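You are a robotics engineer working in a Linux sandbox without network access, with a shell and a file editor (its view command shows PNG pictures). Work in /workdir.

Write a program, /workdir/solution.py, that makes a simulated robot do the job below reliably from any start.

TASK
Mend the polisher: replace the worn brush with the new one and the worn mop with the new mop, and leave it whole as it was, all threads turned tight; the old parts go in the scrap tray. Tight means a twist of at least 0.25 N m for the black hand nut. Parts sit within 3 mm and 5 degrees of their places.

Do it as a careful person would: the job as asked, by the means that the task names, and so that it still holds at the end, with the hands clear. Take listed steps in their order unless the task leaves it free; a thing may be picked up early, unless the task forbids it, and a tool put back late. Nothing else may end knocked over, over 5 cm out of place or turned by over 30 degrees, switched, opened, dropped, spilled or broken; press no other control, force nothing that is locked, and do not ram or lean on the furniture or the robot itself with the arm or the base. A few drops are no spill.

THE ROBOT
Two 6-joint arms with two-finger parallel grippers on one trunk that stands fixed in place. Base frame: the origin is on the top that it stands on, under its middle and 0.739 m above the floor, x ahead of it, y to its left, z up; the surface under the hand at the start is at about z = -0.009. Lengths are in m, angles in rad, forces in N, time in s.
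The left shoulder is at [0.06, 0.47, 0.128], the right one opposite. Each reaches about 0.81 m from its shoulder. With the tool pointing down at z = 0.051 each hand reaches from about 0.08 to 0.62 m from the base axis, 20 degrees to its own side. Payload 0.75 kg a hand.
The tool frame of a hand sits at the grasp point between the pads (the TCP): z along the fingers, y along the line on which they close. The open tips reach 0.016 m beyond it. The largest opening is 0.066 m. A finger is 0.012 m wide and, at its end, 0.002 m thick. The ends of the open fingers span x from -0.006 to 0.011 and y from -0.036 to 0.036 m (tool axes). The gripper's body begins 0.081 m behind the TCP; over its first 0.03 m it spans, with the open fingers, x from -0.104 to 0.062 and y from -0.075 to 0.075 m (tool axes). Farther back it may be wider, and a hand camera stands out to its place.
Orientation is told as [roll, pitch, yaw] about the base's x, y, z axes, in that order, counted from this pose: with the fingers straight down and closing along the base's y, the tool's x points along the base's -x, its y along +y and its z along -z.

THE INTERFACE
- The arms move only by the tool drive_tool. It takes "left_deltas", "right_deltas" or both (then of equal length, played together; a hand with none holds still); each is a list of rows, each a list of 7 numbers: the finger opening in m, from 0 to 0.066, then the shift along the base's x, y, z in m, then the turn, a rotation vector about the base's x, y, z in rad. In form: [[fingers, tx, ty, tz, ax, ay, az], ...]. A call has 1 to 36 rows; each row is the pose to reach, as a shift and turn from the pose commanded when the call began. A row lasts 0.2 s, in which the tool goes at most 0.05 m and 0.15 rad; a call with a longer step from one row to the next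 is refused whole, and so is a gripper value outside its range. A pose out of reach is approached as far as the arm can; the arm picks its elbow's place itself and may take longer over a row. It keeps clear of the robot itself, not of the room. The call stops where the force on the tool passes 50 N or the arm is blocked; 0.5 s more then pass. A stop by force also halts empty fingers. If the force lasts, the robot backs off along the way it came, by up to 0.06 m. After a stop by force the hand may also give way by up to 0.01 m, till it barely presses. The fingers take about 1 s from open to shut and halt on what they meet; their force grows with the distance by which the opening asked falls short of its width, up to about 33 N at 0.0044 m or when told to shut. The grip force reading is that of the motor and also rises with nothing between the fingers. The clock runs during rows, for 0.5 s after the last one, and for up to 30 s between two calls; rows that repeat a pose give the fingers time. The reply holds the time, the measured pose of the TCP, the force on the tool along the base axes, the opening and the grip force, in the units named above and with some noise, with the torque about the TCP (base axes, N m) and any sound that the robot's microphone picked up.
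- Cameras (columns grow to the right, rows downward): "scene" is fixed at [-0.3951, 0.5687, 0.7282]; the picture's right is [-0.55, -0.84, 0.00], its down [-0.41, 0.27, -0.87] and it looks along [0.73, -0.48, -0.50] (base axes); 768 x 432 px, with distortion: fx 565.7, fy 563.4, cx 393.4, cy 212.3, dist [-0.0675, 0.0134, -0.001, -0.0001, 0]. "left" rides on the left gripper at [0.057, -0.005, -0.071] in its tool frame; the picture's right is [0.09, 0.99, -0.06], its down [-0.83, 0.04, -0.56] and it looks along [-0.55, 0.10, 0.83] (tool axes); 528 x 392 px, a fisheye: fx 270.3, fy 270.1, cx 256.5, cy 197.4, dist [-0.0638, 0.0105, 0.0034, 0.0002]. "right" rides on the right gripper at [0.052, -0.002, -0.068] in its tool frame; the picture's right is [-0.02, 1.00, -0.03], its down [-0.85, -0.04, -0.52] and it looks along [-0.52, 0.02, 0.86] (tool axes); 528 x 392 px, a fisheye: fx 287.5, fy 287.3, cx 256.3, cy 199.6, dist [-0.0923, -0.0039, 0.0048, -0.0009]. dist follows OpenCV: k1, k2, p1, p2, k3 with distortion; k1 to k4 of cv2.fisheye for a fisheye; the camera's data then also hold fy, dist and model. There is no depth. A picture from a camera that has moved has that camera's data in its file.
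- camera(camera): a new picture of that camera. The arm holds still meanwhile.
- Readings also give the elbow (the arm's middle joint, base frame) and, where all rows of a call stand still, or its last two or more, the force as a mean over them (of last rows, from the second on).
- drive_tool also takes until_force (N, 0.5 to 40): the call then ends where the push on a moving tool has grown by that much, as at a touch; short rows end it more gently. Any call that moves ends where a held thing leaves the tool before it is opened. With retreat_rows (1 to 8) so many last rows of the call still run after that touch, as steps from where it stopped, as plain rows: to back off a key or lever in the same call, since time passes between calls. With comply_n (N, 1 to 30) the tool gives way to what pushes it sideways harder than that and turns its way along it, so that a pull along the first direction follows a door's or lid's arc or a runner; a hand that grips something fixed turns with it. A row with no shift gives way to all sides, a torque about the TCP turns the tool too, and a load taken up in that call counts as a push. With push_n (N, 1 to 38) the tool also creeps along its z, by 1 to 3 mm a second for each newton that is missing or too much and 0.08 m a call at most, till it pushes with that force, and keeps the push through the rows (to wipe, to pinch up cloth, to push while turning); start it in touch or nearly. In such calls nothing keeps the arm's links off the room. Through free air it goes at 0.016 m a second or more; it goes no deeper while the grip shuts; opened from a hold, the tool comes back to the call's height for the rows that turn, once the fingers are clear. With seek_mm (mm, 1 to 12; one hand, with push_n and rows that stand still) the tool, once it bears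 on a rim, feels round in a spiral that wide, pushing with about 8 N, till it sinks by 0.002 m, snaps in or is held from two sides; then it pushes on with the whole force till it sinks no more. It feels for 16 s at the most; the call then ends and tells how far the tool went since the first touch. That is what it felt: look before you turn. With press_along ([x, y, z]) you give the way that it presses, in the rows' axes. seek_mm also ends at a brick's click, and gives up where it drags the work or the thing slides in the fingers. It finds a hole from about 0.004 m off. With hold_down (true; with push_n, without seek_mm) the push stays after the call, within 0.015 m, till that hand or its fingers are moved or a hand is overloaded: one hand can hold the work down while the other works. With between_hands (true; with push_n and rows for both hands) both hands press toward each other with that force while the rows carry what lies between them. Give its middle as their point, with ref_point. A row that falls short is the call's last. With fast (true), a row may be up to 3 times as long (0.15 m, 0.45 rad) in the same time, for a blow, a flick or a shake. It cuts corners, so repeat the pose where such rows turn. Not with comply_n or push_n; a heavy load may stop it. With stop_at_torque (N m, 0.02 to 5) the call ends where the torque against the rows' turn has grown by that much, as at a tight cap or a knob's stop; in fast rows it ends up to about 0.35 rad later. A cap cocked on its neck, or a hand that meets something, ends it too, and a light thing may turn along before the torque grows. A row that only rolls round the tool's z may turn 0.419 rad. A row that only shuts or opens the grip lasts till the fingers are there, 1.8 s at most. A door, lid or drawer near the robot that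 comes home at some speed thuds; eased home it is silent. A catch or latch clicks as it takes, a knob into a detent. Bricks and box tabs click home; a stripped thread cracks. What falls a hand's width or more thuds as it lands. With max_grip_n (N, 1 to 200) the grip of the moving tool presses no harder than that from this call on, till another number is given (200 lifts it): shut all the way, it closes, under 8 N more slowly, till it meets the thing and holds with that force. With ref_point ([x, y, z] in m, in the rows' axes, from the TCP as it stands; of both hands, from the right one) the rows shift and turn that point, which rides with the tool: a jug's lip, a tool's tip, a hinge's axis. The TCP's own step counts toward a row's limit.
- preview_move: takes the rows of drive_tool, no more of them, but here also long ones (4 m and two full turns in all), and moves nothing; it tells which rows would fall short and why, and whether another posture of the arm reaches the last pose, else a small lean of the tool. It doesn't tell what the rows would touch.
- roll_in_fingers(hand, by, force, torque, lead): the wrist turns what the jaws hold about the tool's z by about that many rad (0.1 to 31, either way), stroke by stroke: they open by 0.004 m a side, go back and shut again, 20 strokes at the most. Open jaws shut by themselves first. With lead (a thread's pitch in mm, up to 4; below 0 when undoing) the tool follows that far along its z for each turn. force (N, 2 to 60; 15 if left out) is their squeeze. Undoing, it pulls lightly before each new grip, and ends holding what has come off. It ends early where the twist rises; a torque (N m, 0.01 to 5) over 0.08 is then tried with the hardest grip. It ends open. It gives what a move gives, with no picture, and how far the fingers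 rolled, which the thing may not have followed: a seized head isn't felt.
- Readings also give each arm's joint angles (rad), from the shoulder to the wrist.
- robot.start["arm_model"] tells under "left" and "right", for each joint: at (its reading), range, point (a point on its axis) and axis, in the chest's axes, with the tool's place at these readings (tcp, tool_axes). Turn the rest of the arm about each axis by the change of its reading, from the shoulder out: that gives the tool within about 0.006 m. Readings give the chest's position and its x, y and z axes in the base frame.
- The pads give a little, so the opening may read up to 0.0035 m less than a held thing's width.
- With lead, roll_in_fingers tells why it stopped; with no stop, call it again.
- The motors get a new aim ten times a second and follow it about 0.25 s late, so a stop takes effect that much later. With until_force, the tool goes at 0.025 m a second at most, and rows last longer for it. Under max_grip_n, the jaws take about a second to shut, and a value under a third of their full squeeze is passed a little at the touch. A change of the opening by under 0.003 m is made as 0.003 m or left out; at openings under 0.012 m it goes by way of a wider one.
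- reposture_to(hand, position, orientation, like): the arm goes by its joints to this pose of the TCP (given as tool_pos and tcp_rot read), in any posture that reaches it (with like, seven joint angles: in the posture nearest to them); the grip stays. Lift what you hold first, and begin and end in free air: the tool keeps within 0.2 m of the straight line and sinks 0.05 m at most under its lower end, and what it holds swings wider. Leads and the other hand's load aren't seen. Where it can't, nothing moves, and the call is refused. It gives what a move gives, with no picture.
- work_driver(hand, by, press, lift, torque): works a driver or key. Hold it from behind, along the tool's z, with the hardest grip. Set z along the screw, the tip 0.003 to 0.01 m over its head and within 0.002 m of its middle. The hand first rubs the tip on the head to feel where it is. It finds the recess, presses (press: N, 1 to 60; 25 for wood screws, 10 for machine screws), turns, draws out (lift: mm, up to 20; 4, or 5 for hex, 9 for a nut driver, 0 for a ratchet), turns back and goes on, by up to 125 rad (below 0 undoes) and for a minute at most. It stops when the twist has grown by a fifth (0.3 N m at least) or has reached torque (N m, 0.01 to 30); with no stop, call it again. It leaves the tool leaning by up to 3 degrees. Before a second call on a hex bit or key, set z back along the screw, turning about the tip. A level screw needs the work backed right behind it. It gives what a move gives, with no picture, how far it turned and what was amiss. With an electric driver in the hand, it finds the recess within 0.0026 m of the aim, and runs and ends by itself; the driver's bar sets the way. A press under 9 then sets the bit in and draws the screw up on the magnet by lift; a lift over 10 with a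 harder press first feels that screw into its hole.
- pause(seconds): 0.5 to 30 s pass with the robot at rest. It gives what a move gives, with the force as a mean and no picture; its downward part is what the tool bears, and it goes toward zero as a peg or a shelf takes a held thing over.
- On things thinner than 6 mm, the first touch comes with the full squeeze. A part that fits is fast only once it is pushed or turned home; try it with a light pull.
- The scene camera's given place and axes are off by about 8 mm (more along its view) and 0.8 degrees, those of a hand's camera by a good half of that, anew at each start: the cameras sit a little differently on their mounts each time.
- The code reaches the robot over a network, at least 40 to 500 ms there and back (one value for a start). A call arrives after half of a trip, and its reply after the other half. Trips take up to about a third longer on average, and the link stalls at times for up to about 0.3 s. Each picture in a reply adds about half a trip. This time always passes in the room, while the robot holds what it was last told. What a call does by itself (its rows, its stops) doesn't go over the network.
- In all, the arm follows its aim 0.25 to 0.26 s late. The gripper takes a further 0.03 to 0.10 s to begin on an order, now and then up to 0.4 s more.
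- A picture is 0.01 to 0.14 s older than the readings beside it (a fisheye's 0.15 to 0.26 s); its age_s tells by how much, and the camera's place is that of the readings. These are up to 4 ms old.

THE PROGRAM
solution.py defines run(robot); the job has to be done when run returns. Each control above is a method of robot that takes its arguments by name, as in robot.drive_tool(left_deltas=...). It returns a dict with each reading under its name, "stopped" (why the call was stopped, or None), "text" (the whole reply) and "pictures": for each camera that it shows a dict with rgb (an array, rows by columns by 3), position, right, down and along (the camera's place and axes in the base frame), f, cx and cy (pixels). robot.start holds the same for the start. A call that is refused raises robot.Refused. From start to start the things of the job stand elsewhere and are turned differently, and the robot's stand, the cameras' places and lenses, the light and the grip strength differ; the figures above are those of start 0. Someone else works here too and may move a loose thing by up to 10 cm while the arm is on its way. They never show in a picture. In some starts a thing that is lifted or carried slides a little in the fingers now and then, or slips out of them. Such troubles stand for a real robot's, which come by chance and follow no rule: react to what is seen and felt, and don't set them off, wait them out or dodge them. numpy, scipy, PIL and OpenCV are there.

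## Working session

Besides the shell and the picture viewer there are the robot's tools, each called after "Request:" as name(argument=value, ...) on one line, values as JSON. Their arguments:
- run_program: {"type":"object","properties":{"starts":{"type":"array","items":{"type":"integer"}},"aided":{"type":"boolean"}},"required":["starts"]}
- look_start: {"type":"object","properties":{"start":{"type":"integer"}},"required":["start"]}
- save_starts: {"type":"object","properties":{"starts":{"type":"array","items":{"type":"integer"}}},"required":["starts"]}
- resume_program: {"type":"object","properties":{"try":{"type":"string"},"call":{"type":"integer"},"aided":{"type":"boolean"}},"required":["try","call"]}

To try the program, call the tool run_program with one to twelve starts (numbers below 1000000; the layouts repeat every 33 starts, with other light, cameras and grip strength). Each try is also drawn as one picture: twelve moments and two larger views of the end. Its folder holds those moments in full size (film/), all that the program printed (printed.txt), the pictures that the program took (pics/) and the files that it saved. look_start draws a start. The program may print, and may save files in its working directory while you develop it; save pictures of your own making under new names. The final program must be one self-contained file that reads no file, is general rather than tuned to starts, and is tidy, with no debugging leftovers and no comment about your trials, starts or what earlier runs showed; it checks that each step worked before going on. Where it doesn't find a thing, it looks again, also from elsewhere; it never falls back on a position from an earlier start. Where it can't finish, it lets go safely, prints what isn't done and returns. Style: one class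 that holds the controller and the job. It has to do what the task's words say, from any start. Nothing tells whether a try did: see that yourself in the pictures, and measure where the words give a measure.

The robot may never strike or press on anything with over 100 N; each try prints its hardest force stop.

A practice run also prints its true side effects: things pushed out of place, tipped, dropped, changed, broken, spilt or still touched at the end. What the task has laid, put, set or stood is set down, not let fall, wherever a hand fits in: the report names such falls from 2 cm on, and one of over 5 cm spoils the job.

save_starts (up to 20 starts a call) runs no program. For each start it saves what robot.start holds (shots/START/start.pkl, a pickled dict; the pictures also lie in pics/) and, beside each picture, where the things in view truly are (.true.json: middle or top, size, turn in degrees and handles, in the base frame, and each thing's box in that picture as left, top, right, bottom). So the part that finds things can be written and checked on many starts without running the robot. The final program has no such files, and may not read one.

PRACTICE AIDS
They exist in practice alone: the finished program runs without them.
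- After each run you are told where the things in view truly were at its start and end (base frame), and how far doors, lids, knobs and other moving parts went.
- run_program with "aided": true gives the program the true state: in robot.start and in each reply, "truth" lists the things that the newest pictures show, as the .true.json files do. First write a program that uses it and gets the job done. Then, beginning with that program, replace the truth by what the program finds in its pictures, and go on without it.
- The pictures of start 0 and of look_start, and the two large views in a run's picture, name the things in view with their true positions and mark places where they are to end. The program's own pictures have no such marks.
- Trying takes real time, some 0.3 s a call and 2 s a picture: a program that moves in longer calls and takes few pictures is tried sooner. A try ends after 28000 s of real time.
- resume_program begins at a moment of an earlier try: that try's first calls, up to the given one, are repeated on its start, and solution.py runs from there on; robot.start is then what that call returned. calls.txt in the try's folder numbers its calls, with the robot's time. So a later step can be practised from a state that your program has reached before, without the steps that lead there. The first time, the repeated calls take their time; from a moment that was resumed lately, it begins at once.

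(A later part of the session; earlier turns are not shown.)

```bash
cd /workdir && wc -l src/*.py && cat src/a_head.py
```

```text
  413 src/a_head.py
  257 src/b_motion.py
  581 src/c_job.py
 1251 total
"""Mends the polisher: swaps its worn brush and mop for new ones and tightens the hand nut.

Each arm first calibrates its joints and its camera from a few pictures. Parts are then found
by fitting their outlines to the pictures. The right hand does all the work at the spindle; the
left hand brings the new parts to a free place on the table that both can reach.
"""
from dataclasses import dataclass
from types import SimpleNamespace

import cv2
import numpy as np
from scipy.spatial.transform import Rotation

UP = np.array([0.0, 0.0, 1.0])
FINGERS_DOWN = np.diag([-1.0, 1.0, -1.0])
JOINTS = [0, 1, 3, 4, 5, 6]
DEAD_BAND = np.array([1.8, 3.0, 4.0, 2.0, 2.0, 1.0]) * 1e-3
LOAD_BAND = np.array([0.0, 16.0, 10.0, 0.0, 0.0, 0.0]) * 1e-3
SAG = np.array([0.0, -30.0, -28.0, 0.0, 0.0, 0.0]) * 1e-3
LEAST_STEP = np.array([0.5, 2.0, 2.0, 1.5, 1.0, 1.0]) * 1e-3
WIDE_OPEN = 0.066
FINGER_TIP = np.array([0.003, 0.0, 0.0157])
TIP_HALF_WIDTH = 0.005
WRIST_TO_TCP = 0.2
ARM_LENGTH = 0.6057
HAND_BODY = np.array([[-0.107, -0.078, -0.25], [0.068, 0.078, -0.075]])
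CARRY_HEIGHT = 0.1
POLISHER_BERTH = 0.19
BOARD_THICKNESS = 0.009
SPINDLE_HEIGHT = 206.5
SURELY_THREADED = 5.0
THREAD_PITCH = 1.5
FULL_STROKE = 5.8
NUT_OPENING = 0.048
LIGHT_GRIP = 12
FULL_GRIP = 200
TIGHT_TWIST = 0.45
LEAST_TWIST = 0.34


@dataclass(eq=False)
class Shape:
    """A round part in mm at scale 1, with z = 0 at its top.

    A tier is a cylinder (radius, bottom, top, depth of its six lobes), and a ring is a further
    visible circle (radius, z). A mark (radius, z, weight) is a circle that is redder or, with a
    weight below 0, less red than the rest; together the marks are at least as red as the tint.
    Tiers that belong to the cover only hide the part.
    """
    name: str
    tiers: tuple
    rings: tuple = ()
    marks: tuple = ()
    tint: float = -0.3
    cover: tuple = ()

    @property
    def height(self):
        return -self.tiers[-1][1]

    @property
    def radius(self):
        return max(tier[0] for tier in self.tiers)

    def raised(self, by):
        return Shape(self.name, tuple((r, low + by, high + by, lobes) for r, low, high, lobes in self.tiers),
                     tuple((r, z + by) for r, z in self.rings))


SPINDLE = Shape("spindle", ((3.9, -1.5, 0, 0), (4.8, -19, -2.5, 0), (5.6, -90, -21, 0)))
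NUT = Shape("hand nut", ((17.6, -13, 0, 0.03), (11.5, -19, -13, 0)), ((4.9, 0),), ((11, 0, -1),))
FLANGE = Shape("flange", ((13.15, -9.5, 0, 0), (20.5, -12, -9.5, 0)), ((6, 0),), NUT.marks)
NEW_MOP = Shape("new mop", ((15.5, -11.6, 0, 0), (47.3, -30, -12, 0)), ((6, 0), (21.2, -11.6)),
                ((18.4, -11.6, 1), (34, -12, -1)), 0.25)
WORN_MOP = Shape("worn mop", (NEW_MOP.tiers[0], (41.8, -30, -12, 0)), NEW_MOP.rings, NEW_MOP.marks, 0.15)
NEW_BRUSH = Shape("new brush", ((15.5, -12, 0, 0), (45.8, -34, -13.5, 0)), ((6, 0), (26.9, -12)),
                  ((36, -13.5, 1), (21, -12, -0.5), (65, -34, -0.5)), 0.12)
WORN_BRUSH = Shape("worn brush", (NEW_BRUSH.tiers[0], (39, -34, -13.5, 0)), NEW_BRUSH.rings)
BLACK_BRUSH = Shape("black brush", NEW_BRUSH.tiers, NEW_BRUSH.rings)
STACK_BOTTOM = -124.5
TRAY_SIZE = np.array([0.25, 0.13])
PARKING = {NUT: (0.115, -0.17), FLANGE: (0.095, -0.105)}
HANDOVER = (0.11, 0.02)


def stack_top(parts):
    return STACK_BOTTOM + sum(part.height for part in parts)


def stack_of(parts):
    """The spindle with the upper two of these parts, as one shape with z = 0 at the spindle's tip."""
    layers = [SPINDLE] + [part.raised(stack_top(parts[:k + 1])) for k, part in enumerate(parts)][-2:]
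    return Shape("polisher", sum((layer.tiers for layer in layers), ()), sum((layer.rings for layer in layers), ()))


def unit(v):
    return v / np.maximum(np.linalg.norm(v, axis=-1, keepdims=True), 1e-12)


def turn(vector):
    return cv2.Rodrigues(np.asarray(vector, float))[0]


def turn_vector(matrix):
    return Rotation.from_matrix(matrix).as_rotvec()


def turn_onto(a, b):
    """The smallest rotation that takes direction a to direction b."""
    axis = np.cross(a, b)
    return turn(unit(axis) * np.arctan2(np.linalg.norm(axis), np.dot(a, b)))


def orthonormal(columns):
    u, _, v = np.linalg.svd(np.array(columns, float).T)
    return u @ v


def tool_axes(heading, lean=0.0, roll=0.0):
    """Fingers down, rolled about their length, then leaning with their tips toward the heading."""
    return turn(heading * UP) @ turn([0, -lean, 0]) @ turn(roll * UP) @ FINGERS_DOWN


def lattice(*axes):
    return np.stack(np.meshgrid(*axes, indexing="ij"), -1)


def span(half, step):
    count = int(round(half / step))
    return np.arange(-count, count + 1) * step


def forward(arm, joints, with_jacobian=False):
    """Position and axes of the tool at these joint angles."""
    rot, shift, axes, points = np.eye(3), arm.chest, [], []
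    for axis, point, angle in zip(arm.axes, arm.points, joints - arm.model_joints):
        axes.append(rot @ axis)
        points.append(rot @ point + shift)
        step = turn(axis * angle)
        shift = shift + rot @ (point - step @ point)
        rot = rot @ step
    pose = rot @ arm.model_tcp + shift, rot @ arm.model_axes
    if with_jacobian:
        return *pose, np.hstack([np.cross(axes, pose[0] - np.array(points)), axes]).T
    return pose


def inverse(arm, position, axes, joints):
    """The joint angles for a tool pose, in the posture of the given ones."""
    for _ in range(60):
        at, rot, jacobian = forward(arm, joints, True)
        error = np.r_[position - at, turn_vector(axes @ rot.T)]
        if np.linalg.norm(error) < 1e-6:
            if np.all((joints > arm.limits[:, 0]) & (joints < arm.limits[:, 1])):
                return joints
            break
        step = np.linalg.solve(jacobian.T @ jacobian + 1e-6 * np.eye(6), jacobian.T @ error)
        joints = joints + step * min(1.0, 0.3 / np.abs(step).max())
        joints[2] = max(joints[2], 0.3)
    raise RuntimeError(f"the {arm.side} hand can't reach {np.round(position, 3)}")


def leaned(arm, position, axes, lean):
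    return turn(lean * np.cross(unit((position - arm.shoulder) * [1, 1, 0]), UP)) @ axes


def needed_lean(arm, position, axes, margin=0.0):
    """The least further lean that keeps the elbow bent and off the wall beside the right shoulder."""
    for lean in sorted(span(0.8, 0.005), key=abs):
        wrist = position - WRIST_TO_TCP * leaned(arm, position, axes, lean)[:, 2] - arm.shoulder
        reach = np.linalg.norm(wrist)
        if reach < ARM_LENGTH - 0.005 - margin:
            slope = np.arcsin(wrist[2] / reach) + np.arccos(reach / ARM_LENGTH)
            elbow = arm.shoulder[1] + ARM_LENGTH / 2 * np.cos(slope) * unit(wrist[:2])[1]
            if elbow > -abs(arm.shoulder[1]) - 0.052 + margin:
                return lean
    raise RuntimeError(f"the {arm.side} hand can't reach {np.round(position, 3)}")


def in_steps(start, poses, pace):
    """Poses a row apart on the straight ways from the start through the given ones."""
    steps = []
    for (at, rot), (position, axes) in zip([start] + poses, poses):
        shift, twist = position - at, turn_vector(axes @ rot.T)
        count = int(max(np.linalg.norm(shift) / pace, np.linalg.norm(twist) / 0.1) + 0.999)
        steps += [(at + part * shift, turn(part * twist) @ rot) for part in np.linspace(0, 1, count + 1)[1:]]
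    return steps or [start]


def fisheye_gain(lens, angle):
    k, square = lens["dist"], angle * angle
    return 1 + square * (k[0] + square * (k[1] + square * (k[2] + square * k[3])))


def project(view, points):
    lens, local = view.lens, (points - view.eye) @ view.axes
    radius = np.hypot(local[..., 0], local[..., 1]) + 1e-12
    angle = np.minimum(np.arctan2(radius, local[..., 2]), 1.5)
    spread = (angle * fisheye_gain(lens, angle) / radius)[..., None]
    return local[..., :2] * spread * [lens["f"], lens["fy"]] + [lens["cx"], lens["cy"]]


def sight_lines(lens, pixels):
    """Unit rays through these pixels, in the camera's axes."""
    flat = (pixels - [lens["cx"], lens["cy"]]) / [lens["f"], lens["fy"]]
    angle = radius = np.linalg.norm(flat, axis=-1, keepdims=True)
    for _ in range(12):
        angle = radius / fisheye_gain(lens, angle)
    return np.concatenate([unit(flat) * np.sin(angle), np.cos(angle)], -1)


def sample(image, pixels, mode=cv2.INTER_LINEAR):
    return cv2.remap(image, pixels.astype(np.float32), None, mode)


def tone(rgb):
    """A lightly smoothed picture in which the grain is about as strong in light and shade."""
    return cv2.GaussianBlur(16 * np.sqrt(rgb.astype(np.float32) + 4), (0, 0), 0.9)


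def redness(colours):
    return np.log((colours[..., 0] + 6) / (colours[..., 1] + 6))


def edge_field(image):
    """Per pixel, the doubled angle of the edge's normal as a vector up to 1 long."""
    soft = cv2.GaussianBlur(image, (0, 0), 0.8)
    gx, gy = cv2.Sobel(soft, -1, 1, 0) / 8, cv2.Sobel(soft, -1, 0, 1) / 8
    xx, yy, xy = (gx * gx).sum(2), (gy * gy).sum(2), (gx * gy).sum(2)
    return np.dstack([xx - yy, 2 * xy]) / (xx + yy + 16)[..., None]


def edge_normals(view, points, tangents):
    pixels = project(view, points)
    return pixels, unit(project(view, points + 1e-4 * tangents) - pixels)[..., ::-1] * [1, -1]


def nearest_edges(view, pixels, normals, reach):
    """How far along each normal the picture's edge lies, and how much to trust it."""
    steps = np.arange(-reach - 1, reach + 1.01, 0.25)
    line = pixels[:, None] + normals[:, None] * steps[:, None]
    profile = sample(view.tone, line, cv2.INTER_CUBIC)
    slope = np.linalg.norm(profile[:, 4:] - profile[:, :-4], axis=2)
    peaks = slope[:, 1:-1] * (slope[:, 1:-1] > slope[:, :-2]) * (slope[:, 1:-1] >= slope[:, 2:])
    steps = steps[3:-3]
    best = (np.sqrt(peaks) / (1 + (steps / reach) ** 2)).argmax(1)
    strength = peaks[np.arange(len(best)), best] ** 2
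    return steps[best], strength / (strength + 25) * sample(view.clear, line, cv2.INTER_NEAREST).min(1)


def circle(radius, z, lobes=0.0):
    angles = np.linspace(0, 2 * np.pi, 48, endpoint=False)
    radii = radius * (1 + lobes * np.cos(6 * angles))
    points = np.c_[radii * np.cos(angles), radii * np.sin(angles), np.full(48, z)]
    return points, unit(np.roll(points, -1, 0) - np.roll(points, 1, 0))


def part_axes(state):
    """A part's state is its top's middle (3), its tilt (2), its turn and its scale."""
    return turn([state[3], state[4], 0]) @ turn(state[5] * UP)


def part_state(top, axes, scale):
    tilt = turn_onto(UP, axes[:, 2])
    return np.r_[top, turn_vector(tilt)[:2], turn_vector(tilt.T @ axes)[2], scale]


def on_part(state, points):
    return state[:3] + 1e-3 * state[6] * np.asarray(points) @ part_axes(state).T


def outline(shape, state, view):
    """Points on the shape's edges that it doesn't hide from the camera, and their tangents."""
    eye = (view.eye - state[:3]) @ part_axes(state) / (1e-3 * state[6])
    curves = [circle(*ring) for ring in shape.rings]
    for radius, bottom, top, lobes in shape.tiers:
        curves += [circle(radius, bottom, lobes), circle(radius, top, lobes)]
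        rim = curves[-1][0][:, :2]
        side = unit(rim - eye[:2]) @ [eye[1], -eye[0]]
        heights = np.linspace(bottom, top, max(6, int((top - bottom) / 2)))[1:-1, None]
        if np.hypot(*eye[:2]) > 1.5 * radius:
            curves += [(np.r_[rim[k], 0] + heights * UP, UP + 0 * heights)
                       for k in (side.argmin(), side.argmax())]
    points, tangents = (np.concatenate(column) for column in zip(*curves))
    ray = eye - points
    rise = np.where(np.abs(ray[:, 2]) < 1e-6, 1e-6, ray[:, 2])
    closest = -(points[:, :2] * ray[:, :2]).sum(1) / (ray[:, :2] ** 2).sum(1)
    seen = np.ones(len(points), bool)
    for radius, bottom, top, lobes in shape.tiers + shape.cover:
        ends = (np.array([[bottom], [top]]) - 0.2 - points[:, 2]) / rise
        first, last = np.maximum(ends.min(0), 0), ends.max(0)
        passing = points + ray * np.clip(closest, first, last)[:, None]
        seen &= (last <= first) | (np.hypot(passing[:, 0], passing[:, 1]) > radius * (0.99 - lobes))
    return points[seen], tangents[seen] @ part_axes(state).T


def agreement(shape, state, views, shifts=np.zeros((1, 3))):
    """How well the pictures' edges follow the outline (0 to 1), for each shift of the part."""
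    total, shown, count = 0.0, 0.0, 0
    for view in views:
        points, tangents = (column[::2] for column in outline(shape, state, view))
        points = on_part(state, points)
        x, y = edge_normals(view, points, tangents)[1].T
        pixels = project(view, points + shifts[:, None])
        field = sample(view.field, pixels)
        total = total + field[..., 0] @ (x * x - y * y) + field[..., 1] @ (2 * x * y)
        shown = shown + sample(view.clear, pixels, cv2.INTER_NEAREST).sum(1)
        count += len(points)
    return total / np.maximum(shown, 0.6 * count)


def colouring(shape, state, views, shifts=np.zeros((1, 3))):
    """How plainly the pictures show the shape's coloured marks, for each shift of the part."""
    total = np.zeros(len(shifts))
    for radius, z, weight in shape.marks:
        points = on_part(state, circle(radius, z)[0][::3]) + shifts[:, None]
        colours, shown = map(np.array, zip(*(plan_view(view, points) for view in views)))
        total += weight * (redness(colours) * shown).sum((0, 2)) / np.maximum(shown.sum((0, 2)), 8)
    return total


def best_shift(shape, state, views, across, upward, step):
    shifts = lattice(span(across, step), span(across, step), span(upward, step)).reshape(-1, 3)
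    scores = [agreement(shape, state, views, some) + 0.3 * colouring(shape, state, views, some)
              for some in np.array_split(shifts, len(shifts) // 4000 + 1)]
    return state + np.r_[shifts[np.concatenate(scores).argmax()], np.zeros(4)]


def refine(shape, state, views, doubt, reaches=(5, 4, 3, 3, 2, 2, 2)):
    """Draws the outline onto the pictures' edges; doubt is how far each number may be off."""
    first, doubt = state, np.asarray(doubt) + 1e-7
    for reach in reaches:
        matrix, vector = np.eye(7), (first - state) / doubt
        for view in views:
            points, tangents = outline(shape, state, view)
            pixels, normals = edge_normals(view, on_part(state, points), tangents)
            error, trust = nearest_edges(view, pixels, normals, reach)
            slopes = np.array([((project(view, on_part(state + nudge, points)) - pixels) * normals).sum(1)
                               for nudge in np.diag(1e-3 * doubt)]) * 1e3
            weighted = slopes * trust / (1 + (error / (0.35 * reach)) ** 2)
            matrix, vector = matrix + weighted @ slopes.T, vector + weighted @ error
        state = state + doubt * np.linalg.solve(matrix, vector)
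    return state


def fit_stack(parts, state, views, across, upward, scale_doubt=0.0):
    """Fits the spindle with these parts on it: how well they fit, its state and the nut's top."""
    shape, top = stack_of([part for part in parts if part is not NUT]), stack_top(parts)
    shape.cover = NUT.raised(top + 3).tiers * (NUT in parts)
    state = best_shift(shape, state, views[::1 + len(views) // 4], across, upward, 0.002)
    state = refine(shape, state, views, [0.01, 0.01, 0.3 * upward, 0, 0, 0, scale_doubt])
    fit = SimpleNamespace(parts=parts, state=state, score=agreement(shape, state, views)[0])
    if NUT in parts:
        seated = np.r_[on_part(state, top * UP), 0, 0, 0, state[6]]
        rises, turns = np.arange(-2, 18, 0.5)[:, None] * 1e-3 * UP, np.arange(8) * np.pi / 24
        scores = np.array([agreement(NUT, seated + yaw * np.eye(7)[5], views, rises) for yaw in turns])
        yaw, rise = np.unravel_index(scores.argmax(), scores.shape)
        nut = refine(NUT, seated + np.r_[rises[rise], 0, 0, turns[yaw], 0], views,
                     [0, 0, 0.002, 0, 0, 0.1, 0], (3, 2, 2))
        fit.score *= agreement(NUT, nut, views)[0] > 0.3
        fit.nut_top, state[5] = nut[2], nut[5]
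        fit.nut = agreement(NUT, nut, views)[0]  #D
    return fit


def finger_edges(gap):
    """Points and tangents on the outline of the finger ends, in tool axes."""
    corner = np.array([-1.9, 0, 15.7])
    lines = [(corner, [7.9, 0, 15.7], 8), (corner, [-6.9, 0, -14.3], 12),
             ([7.9, 2.1, 15.7], [13.1, 12.4, -9.3], 12)]
    points = np.concatenate([np.linspace(a, b, n + 4)[2:-2] for a, b, n in lines]) * 1e-3 + [0, gap / 2, 0]
    tangents = np.concatenate([np.tile(unit(np.subtract(b, a)), (n, 1)) for a, b, n in lines])
    return np.r_[points, points * [1, -1, 1]], np.r_[tangents, tangents * [1, -1, 1]]


def unhidden(camera, gap, size):
    """Marks the pixels inside the lens's circle that the fingers don't cover."""
    clear = np.zeros(size, np.uint8)
    cv2.circle(clear, (int(camera.lens["cx"]), int(camera.lens["cy"])), 262, 1, -1)
    clear[:3] = clear[-3:] = clear[:, :3] = clear[:, -3:] = 0
    finger = np.array([[-3, 0, 16.5], [9, 0, 16.5], [9, 3.5, 16.5], [19, 24, -30], [24, 45, -40],
                       [-9, 0, -20], [-14, 0, -60], [-14, 45, -60]]) * 1e-3 + [0, gap / 2 - 0.0005, 0]
    for side in (1, -1):
        corners = project(camera, finger * [1, side, 1]).round().astype(np.int32)
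        cv2.fillConvexPoly(clear, cv2.convexHull(corners), 0)
    return clear


def matched_rays(views):
    """For each spot that two pictures share: both pictures' numbers, both rays and a weight."""
    finder = cv2.SIFT_create(1200, contrastThreshold=0.015, enable_precise_upscale=True)
    spots, matches = [], []
    for view in views:
        keys, looks = finder.detectAndCompute(cv2.cvtColor(view.rgb, cv2.COLOR_RGB2GRAY), view.clear)
        spots.append((keys, np.sqrt(looks / looks.sum(1, keepdims=True))) if len(keys) > 1 else None)
    for a, b in zip(*np.tril_indices(len(views), -1)):
        if spots[a] and spots[b]:
            for best, second in cv2.BFMatcher().knnMatch(spots[a][1], spots[b][1], k=2):
                here, there = spots[a][0][best.queryIdx], spots[b][0][best.trainIdx]
                if best.distance < 0.8 * second.distance and np.hypot(*np.subtract(here.pt, there.pt)) > 5:
                    matches.append((a, b, here.pt, there.pt, 1 / np.hypot(1, here.size / 6)))
    if len(matches) < 100:
        raise RuntimeError("the pictures show too little to calibrate the arm")
    a, b, here, there, weight = map(np.array, zip(*matches))
    return a, b, sight_lines(views[0].lens, here), sight_lines(views[0].lens, there), weight


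def plan_view(view, points):
    """The colours that the picture shows at these points, and which of them it does show."""
    pixels = project(view, points)
    return sample(view.tone, pixels) ** 2 / 256, sample(view.clear, pixels, cv2.INTER_NEAREST) > 0
```

```bash
cd /workdir && cat src/b_motion.py
```

```text
class PolisherMender:
    """The arms' controller and the job. Poses are true ones, in the calibrated frame of their arm."""

    def __init__(self, robot):
        self.robot = robot
        self.left, self.right = self.new_arm("left", 0.3), self.new_arm("right", 0.0)
        self.spindle = np.array([0.0, 0, 0, 0, 0, 0, 0.975])
        self.board = 0.0
        self.nut_rise = 0.0
        self.mounted = [BLACK_BRUSH, WORN_BRUSH, WORN_MOP, FLANGE, NUT]
        self.places = {}
        self.tray = None

    @property
    def scale(self):
        return self.spindle[6]

    def height(self, part):
        return 1e-3 * self.scale * part.height

    # Readings and motion

    def new_arm(self, side, easy_lean):
        start = self.robot.start
        model, picture = start["arm_model"][side], start["pictures"][side]
        arm = SimpleNamespace(
            side=side, chest=np.array([0, 0, start["chest position"][2]]),
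            axes=unit(np.array(model["axis"])[JOINTS]), points=np.array(model["point"])[JOINTS],
            limits=np.array(model["range"])[JOINTS],
            model_joints=np.array(model["at"])[JOINTS], model_tcp=np.array(model["tcp"]),
            model_axes=orthonormal(model["tool_axes"]), offsets=np.zeros(6),
            opening=WIDE_OPEN, easy_lean=easy_lean, trims=np.zeros((2, 6)), command_known=False, held=None)
        arm.shoulder = arm.points[1] + arm.chest
        arm.points[5] = arm.model_tcp
        arm.axes[5] = arm.model_axes[:, 2] * np.sign(arm.model_axes[:, 2] @ arm.axes[5])
        self.read(arm, start)
        arm.command = arm.goal = arm.joints
        position, axes = self.pose(arm)
        arm.camera = SimpleNamespace(
            lens={key: picture[key] for key in ("f", "fy", "cx", "cy", "dist")},
            eye=axes.T @ (picture["position"] - position),
            axes=axes.T @ orthonormal([picture["right"], picture["down"], picture["along"]]))
        return arm

    @staticmethod
    def read(arm, reply):
        """Keeps the readings; the tool's pose sharpens the coarsely told joint angles."""
        joints = np.array(reply[f"{arm.side}_joint angles"])[JOINTS]
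        axes = Rotation.from_euler("xyz", reply[f"{arm.side}_tcp_rot"]).as_matrix() @ FINGERS_DOWN
        at, rot, jacobian = forward(arm, joints, True)
        error = np.r_[reply[f"{arm.side}_tool_pos"] - at, turn_vector(axes @ rot.T)]
        weighted = jacobian.T * np.repeat([12.0, 1.0], 3)
        arm.joints = joints + np.linalg.solve(weighted @ jacobian + np.eye(6), weighted @ error)
        arm.gap = reply[f"{arm.side}_finger_gap"]
        arm.force = np.array(reply[f"{arm.side}_wrist_force"])
        arm.torque = np.array(reply[f"{arm.side}_ft_torque"])

    @staticmethod
    def pose(arm):
        return forward(arm, arm.joints + arm.offsets)

    @staticmethod
    def heading(arm, point):
        return np.arctan2(point[1] - arm.shoulder[1], point[0] - arm.shoulder[0])

    def drive(self, arm, commands, **options):
        """Sends one row for each set of joint angles; tells whether a torque stop ended them."""
        for first in range(0, len(commands), 36):
            origin, axes = forward(arm, arm.command)
            poses = [forward(arm, joints) for joints in commands[first:first + 36]]
            rows = [[float(value) for value in (arm.opening, *(at - origin), *turn_vector(rot @ axes.T))]
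                    for at, rot in poses]
            reply = self.robot.drive_tool(**{f"{arm.side}_deltas": rows}, **options)
            self.read(arm, reply)
            arm.command, stopped = commands[first + len(rows) - 1], reply["stopped"] or ""
            if stopped:
                arm.command, arm.goal, arm.command_known = arm.joints, arm.joints, False
            if arm.held and (arm.gap < 0.015 or "left the tool" in stopped):
                part, arm.held = arm.held.part, None
                self.places[part] = np.r_[self.pose(arm)[0][:2], self.board]
                raise RuntimeError(f"the {part.name} slipped out of the fingers")
            if stopped and "stop_at_torque" not in options:
                raise RuntimeError(stopped)
            if stopped:
                return True
        return False

    def command_pose(self, arm, position, axes):
        """Rows count from the commanded pose; where that isn't known, this commands one outright."""
        arm.command = inverse(arm, position, axes, arm.joints)
        self.read(arm, self.robot.reposture_to(
            hand=arm.side, position=position.tolist(), like=np.insert(arm.command, 2, 0).tolist(),
            orientation=Rotation.from_matrix(axes @ FINGERS_DOWN).as_euler("xyz").tolist()))
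        arm.goal, arm.command_known = arm.joints, True

    def take_command(self, arm):
        if not arm.command_known:
            self.command_pose(arm, *forward(arm, arm.joints + self.lead(arm, arm.joints, np.zeros(6))))

    @staticmethod
    def lead(arm, joints, way):
        """How far each joint's command has to lie ahead of it, for its sag and its friction."""
        position, axes = forward(arm, joints)
        load = np.hypot(*(position - WRIST_TO_TCP * axes[:, 2] - arm.shoulder)[:2])
        return load * SAG + way * (DEAD_BAND + load * LOAD_BAND) + np.where(way > 0, *arm.trims) * (way != 0)

    def follow(self, arm, path, learn=0.0, **options):
        """Runs through joint readings. In free air, a part of what they fall short by is learnt."""
        commands, turned_at, way = [], arm.goal, np.zeros(6)
        for joints in path:
            moved = joints - turned_at
            way = np.where(np.abs(moved) > LEAST_STEP, np.sign(moved), way)
            turned_at = np.where(moved * way > 0, joints, turned_at)
            commands.append(joints + np.where(way, self.lead(arm, joints, way), arm.command - arm.goal))
        arm.goal = path[-1]
        stopped = self.drive(arm, commands + commands[-1:], **options)
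        if learn:
            learnt = learn * (arm.goal - arm.joints) * [way > 0, way < 0]
            arm.trims, arm.goal = np.clip(arm.trims + learnt, -0.012, 0.012), arm.joints
        return stopped

    def route(self, arm, poses, pace=0.03, free=True):
        """Moves the tool in straight lines through these poses."""
        self.take_command(arm)
        path = [arm.goal + arm.offsets]
        start = forward(arm, path[0])
        poses = [(at, leaned(arm, at, rot, needed_lean(arm, at, rot))) for at, rot in in_steps(start, poses, pace)]
        for pose in in_steps(start, poses, pace):
            path.append(inverse(arm, *pose, path[-1]))
        self.follow(arm, np.array(path[1:]) - arm.offsets, 0.3 * free)

    def line(self, arm, position, axes, pace=0.03, free=True):
        self.route(arm, [(position, axes)], pace, free)

    def shift(self, arm, by, pace=0.01):
        """Moves the tool on where it may touch something; tells how far it stays behind."""
        position, axes = forward(arm, arm.goal + arm.offsets)
        self.line(arm, position + by, axes, pace, free=False)
        return (position + by - self.pose(arm)[0]) @ unit(by)

    def bear(self, arm, weight):
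        """Bears down where the hand is: at 1 it is about to sink against its friction, at -1 to rise."""
        arm.goal = arm.joints
        self.drive(arm, [arm.joints + self.lead(arm, arm.joints, weight * np.array([0, 1, 1, 0, 0, 0]))])

    def roll(self, arm, angle, pace=0.39, **options):
        """Turns the wrist alone to this angle, clockwise as seen from above."""
        count = int(abs(angle - arm.goal[5]) / pace) + 1
        path = np.linspace(arm.goal, np.r_[arm.goal[:5], angle], count + 1)[1:]
        return self.follow(arm, path, **options)

    def lean_for(self, arm, point):
        """How far the fingers lean outward at this point: more where the arm is stretched."""
        lean = np.clip(2.5 * (np.hypot(*(point - arm.shoulder)[:2]) - 0.26), -0.25, arm.easy_lean)
        return lean + needed_lean(arm, point, tool_axes(self.heading(arm, point), lean), 0.004)

    def travel(self, arm, position, axes=None):
        """Goes up, across and down to a pose, round the polisher if that is in the way."""
        if axes is None:
            axes = tool_axes(self.heading(arm, position), self.lean_for(arm, position))
        at, rot = self.pose(arm)
        length = np.linalg.norm((position - at)[:2])
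        height = CARRY_HEIGHT if length > 0.04 else max(at[2], position[2])
        first, last = np.maximum(at, [-1, -1, height]), np.maximum(position, [-1, -1, height])
        part = np.clip((self.spindle[:2] - at[:2]) @ (position - at)[:2] / (length ** 2 + 1e-9), 0, 1)
        passing = first + part * (last - first)
        if self.near_polisher(at, 0.1) or self.near_polisher(position, 0.1):
            part = POLISHER_BERTH / max(length, POLISHER_BERTH)
            part = part if first[2] > last[2] else 1 - part
            passing = np.maximum(first + part * (last - first), [-1, -1, max(first[2], last[2])])
        elif 0 < part < 1 and self.near_polisher(passing, POLISHER_BERTH) and passing[2] < self.spindle[2] + 0.03:
            passing[:2] = self.spindle[:2] + POLISHER_BERTH * unit(passing[:2] - self.spindle[:2])
        between = turn(part * turn_vector(axes @ rot.T)) @ rot
        self.route(arm, [(first, rot), (passing, between), (last, axes), (position, axes)])

    def near_polisher(self, point, within):
        return np.linalg.norm(point[:2] - self.spindle[:2]) < within

    def centre(self, arm, point, target, within):
        """Brings a point that rides with the tool over the target, by the two joints that stick least."""
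        arm.goal, trims = arm.joints, arm.trims
        for _ in range(10):
            position, axes, jacobian = forward(arm, arm.joints + arm.offsets, True)
            error = (target - position - axes @ point)[:2]
            if np.linalg.norm(error) < within:
                break
            levers = jacobian[:3] + np.cross(jacobian[3:].T, axes @ point).T
            step = np.zeros(6)
            step[[0, 4]] = np.linalg.solve(levers[:2, [0, 4]], error)
            step[np.abs(step) * np.linalg.norm(levers, axis=0) < 0.7 * within] = 0
            self.follow(arm, [arm.joints + step], 0.8)
        arm.trims = trims

    def set_fingers(self, arm, opening, force=FULL_GRIP):
        arm.opening, arm.held = min(opening, WIDE_OPEN), None
        self.drive(arm, [arm.command], max_grip_n=force)

    # Seeing

    def look(self, arm):
        rgb = np.ascontiguousarray(self.robot.camera(camera=arm.side)["pictures"][arm.side]["rgb"], np.uint8)
        return self.place_view(arm, SimpleNamespace(rgb=rgb, tone=tone(rgb), lens=arm.camera.lens,
                                                    joints=arm.joints, gap=arm.gap))

    @staticmethod
    def place_view(arm, view):
        position, axes = forward(arm, view.joints + arm.offsets)
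        view.eye, view.axes = position + axes @ arm.camera.eye, axes @ arm.camera.axes
        view.clear = unhidden(arm.camera, view.gap, view.rgb.shape[:2])
        view.field = edge_field(view.tone) * view.clear[..., None]
        return view

    def calibrate(self, arm, views):
        """Finds the joints' offsets and the camera's seat.

        They are those at which rays to the same spot meet and the fingers are where they are seen.
        """
        a, b, rays_a, rays_b, weight = matched_rays(views)
        told = arm.camera
        blend = np.mean([view.tone for view in views], 0)
        fingers = SimpleNamespace(tone=blend, clear=np.ones(blend.shape[:2], np.uint8), **vars(told))
        points, tangents = finger_edges(WIDE_OPEN)
        shifts = lattice(*[span(0.012, 0.0008)] * 3).reshape(-1, 3)
        x, y = edge_normals(fingers, points, tangents)[1].T
        field = sample(edge_field(blend / 2), project(fingers, points - shifts[:, None]))
        shift = shifts[(field[..., 0] @ (x * x - y * y) + field[..., 1] @ (2 * x * y)).argmax()]
        pixels, normals = edge_normals(fingers, points - shift, tangents)
        beside, trust = nearest_edges(fingers, pixels, normals, 3)

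        def unpack(values):
            return np.r_[0, values[:5]], SimpleNamespace(lens=told.lens, eye=told.eye + values[5:8],
                                                         axes=turn(values[8:]) @ told.axes)

        def misfit(values):
            offsets, camera = unpack(values)
            at, rot = map(np.array, zip(*(forward(arm, view.joints + offsets) for view in views)))
            eyes, axes = at + rot @ camera.eye, rot @ camera.axes
            first, second = np.einsum("nij,nj->ni", axes[a], rays_a), np.einsum("nij,nj->ni", axes[b], rays_b)
            plane, other = np.cross(eyes[a] - eyes[b], first), np.cross(eyes[a] - eyes[b], second)
            apart = (plane * second).sum(1) / np.sqrt((plane ** 2 + other ** 2).sum(1))
            off_finger = ((project(camera, points) - pixels) * normals).sum(1) - beside
            return np.r_[told.lens["f"] * weight * apart, trust * off_finger]

        doubt = np.r_[0.006, 0.006, [0.05] * 3, [0.004] * 3, [0.005] * 3]
        values = np.r_[np.zeros(5), shift, np.zeros(3)]
        for slack in np.repeat([15, 5, 1.5, 0.7, 0.5], 4):
            error = misfit(values)
            slopes = np.array([misfit(values + nudge) - error for nudge in np.diag(1e-3 * doubt)]) * 1e3
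            weighted = slopes / (slack + error ** 2 / slack) ** 2
            values = values - doubt * np.linalg.solve(weighted @ slopes.T + np.eye(11),
                                                      weighted @ error + values / doubt)
        if np.mean(np.abs(misfit(values)) < 0.7) < 0.25:
            raise RuntimeError(f"the {arm.side} arm's pictures don't agree with each other")
        arm.offsets, arm.camera = unpack(values)
        arm.limits = arm.limits + arm.offsets[:, None]
        return [self.place_view(arm, view) for view in views]
```

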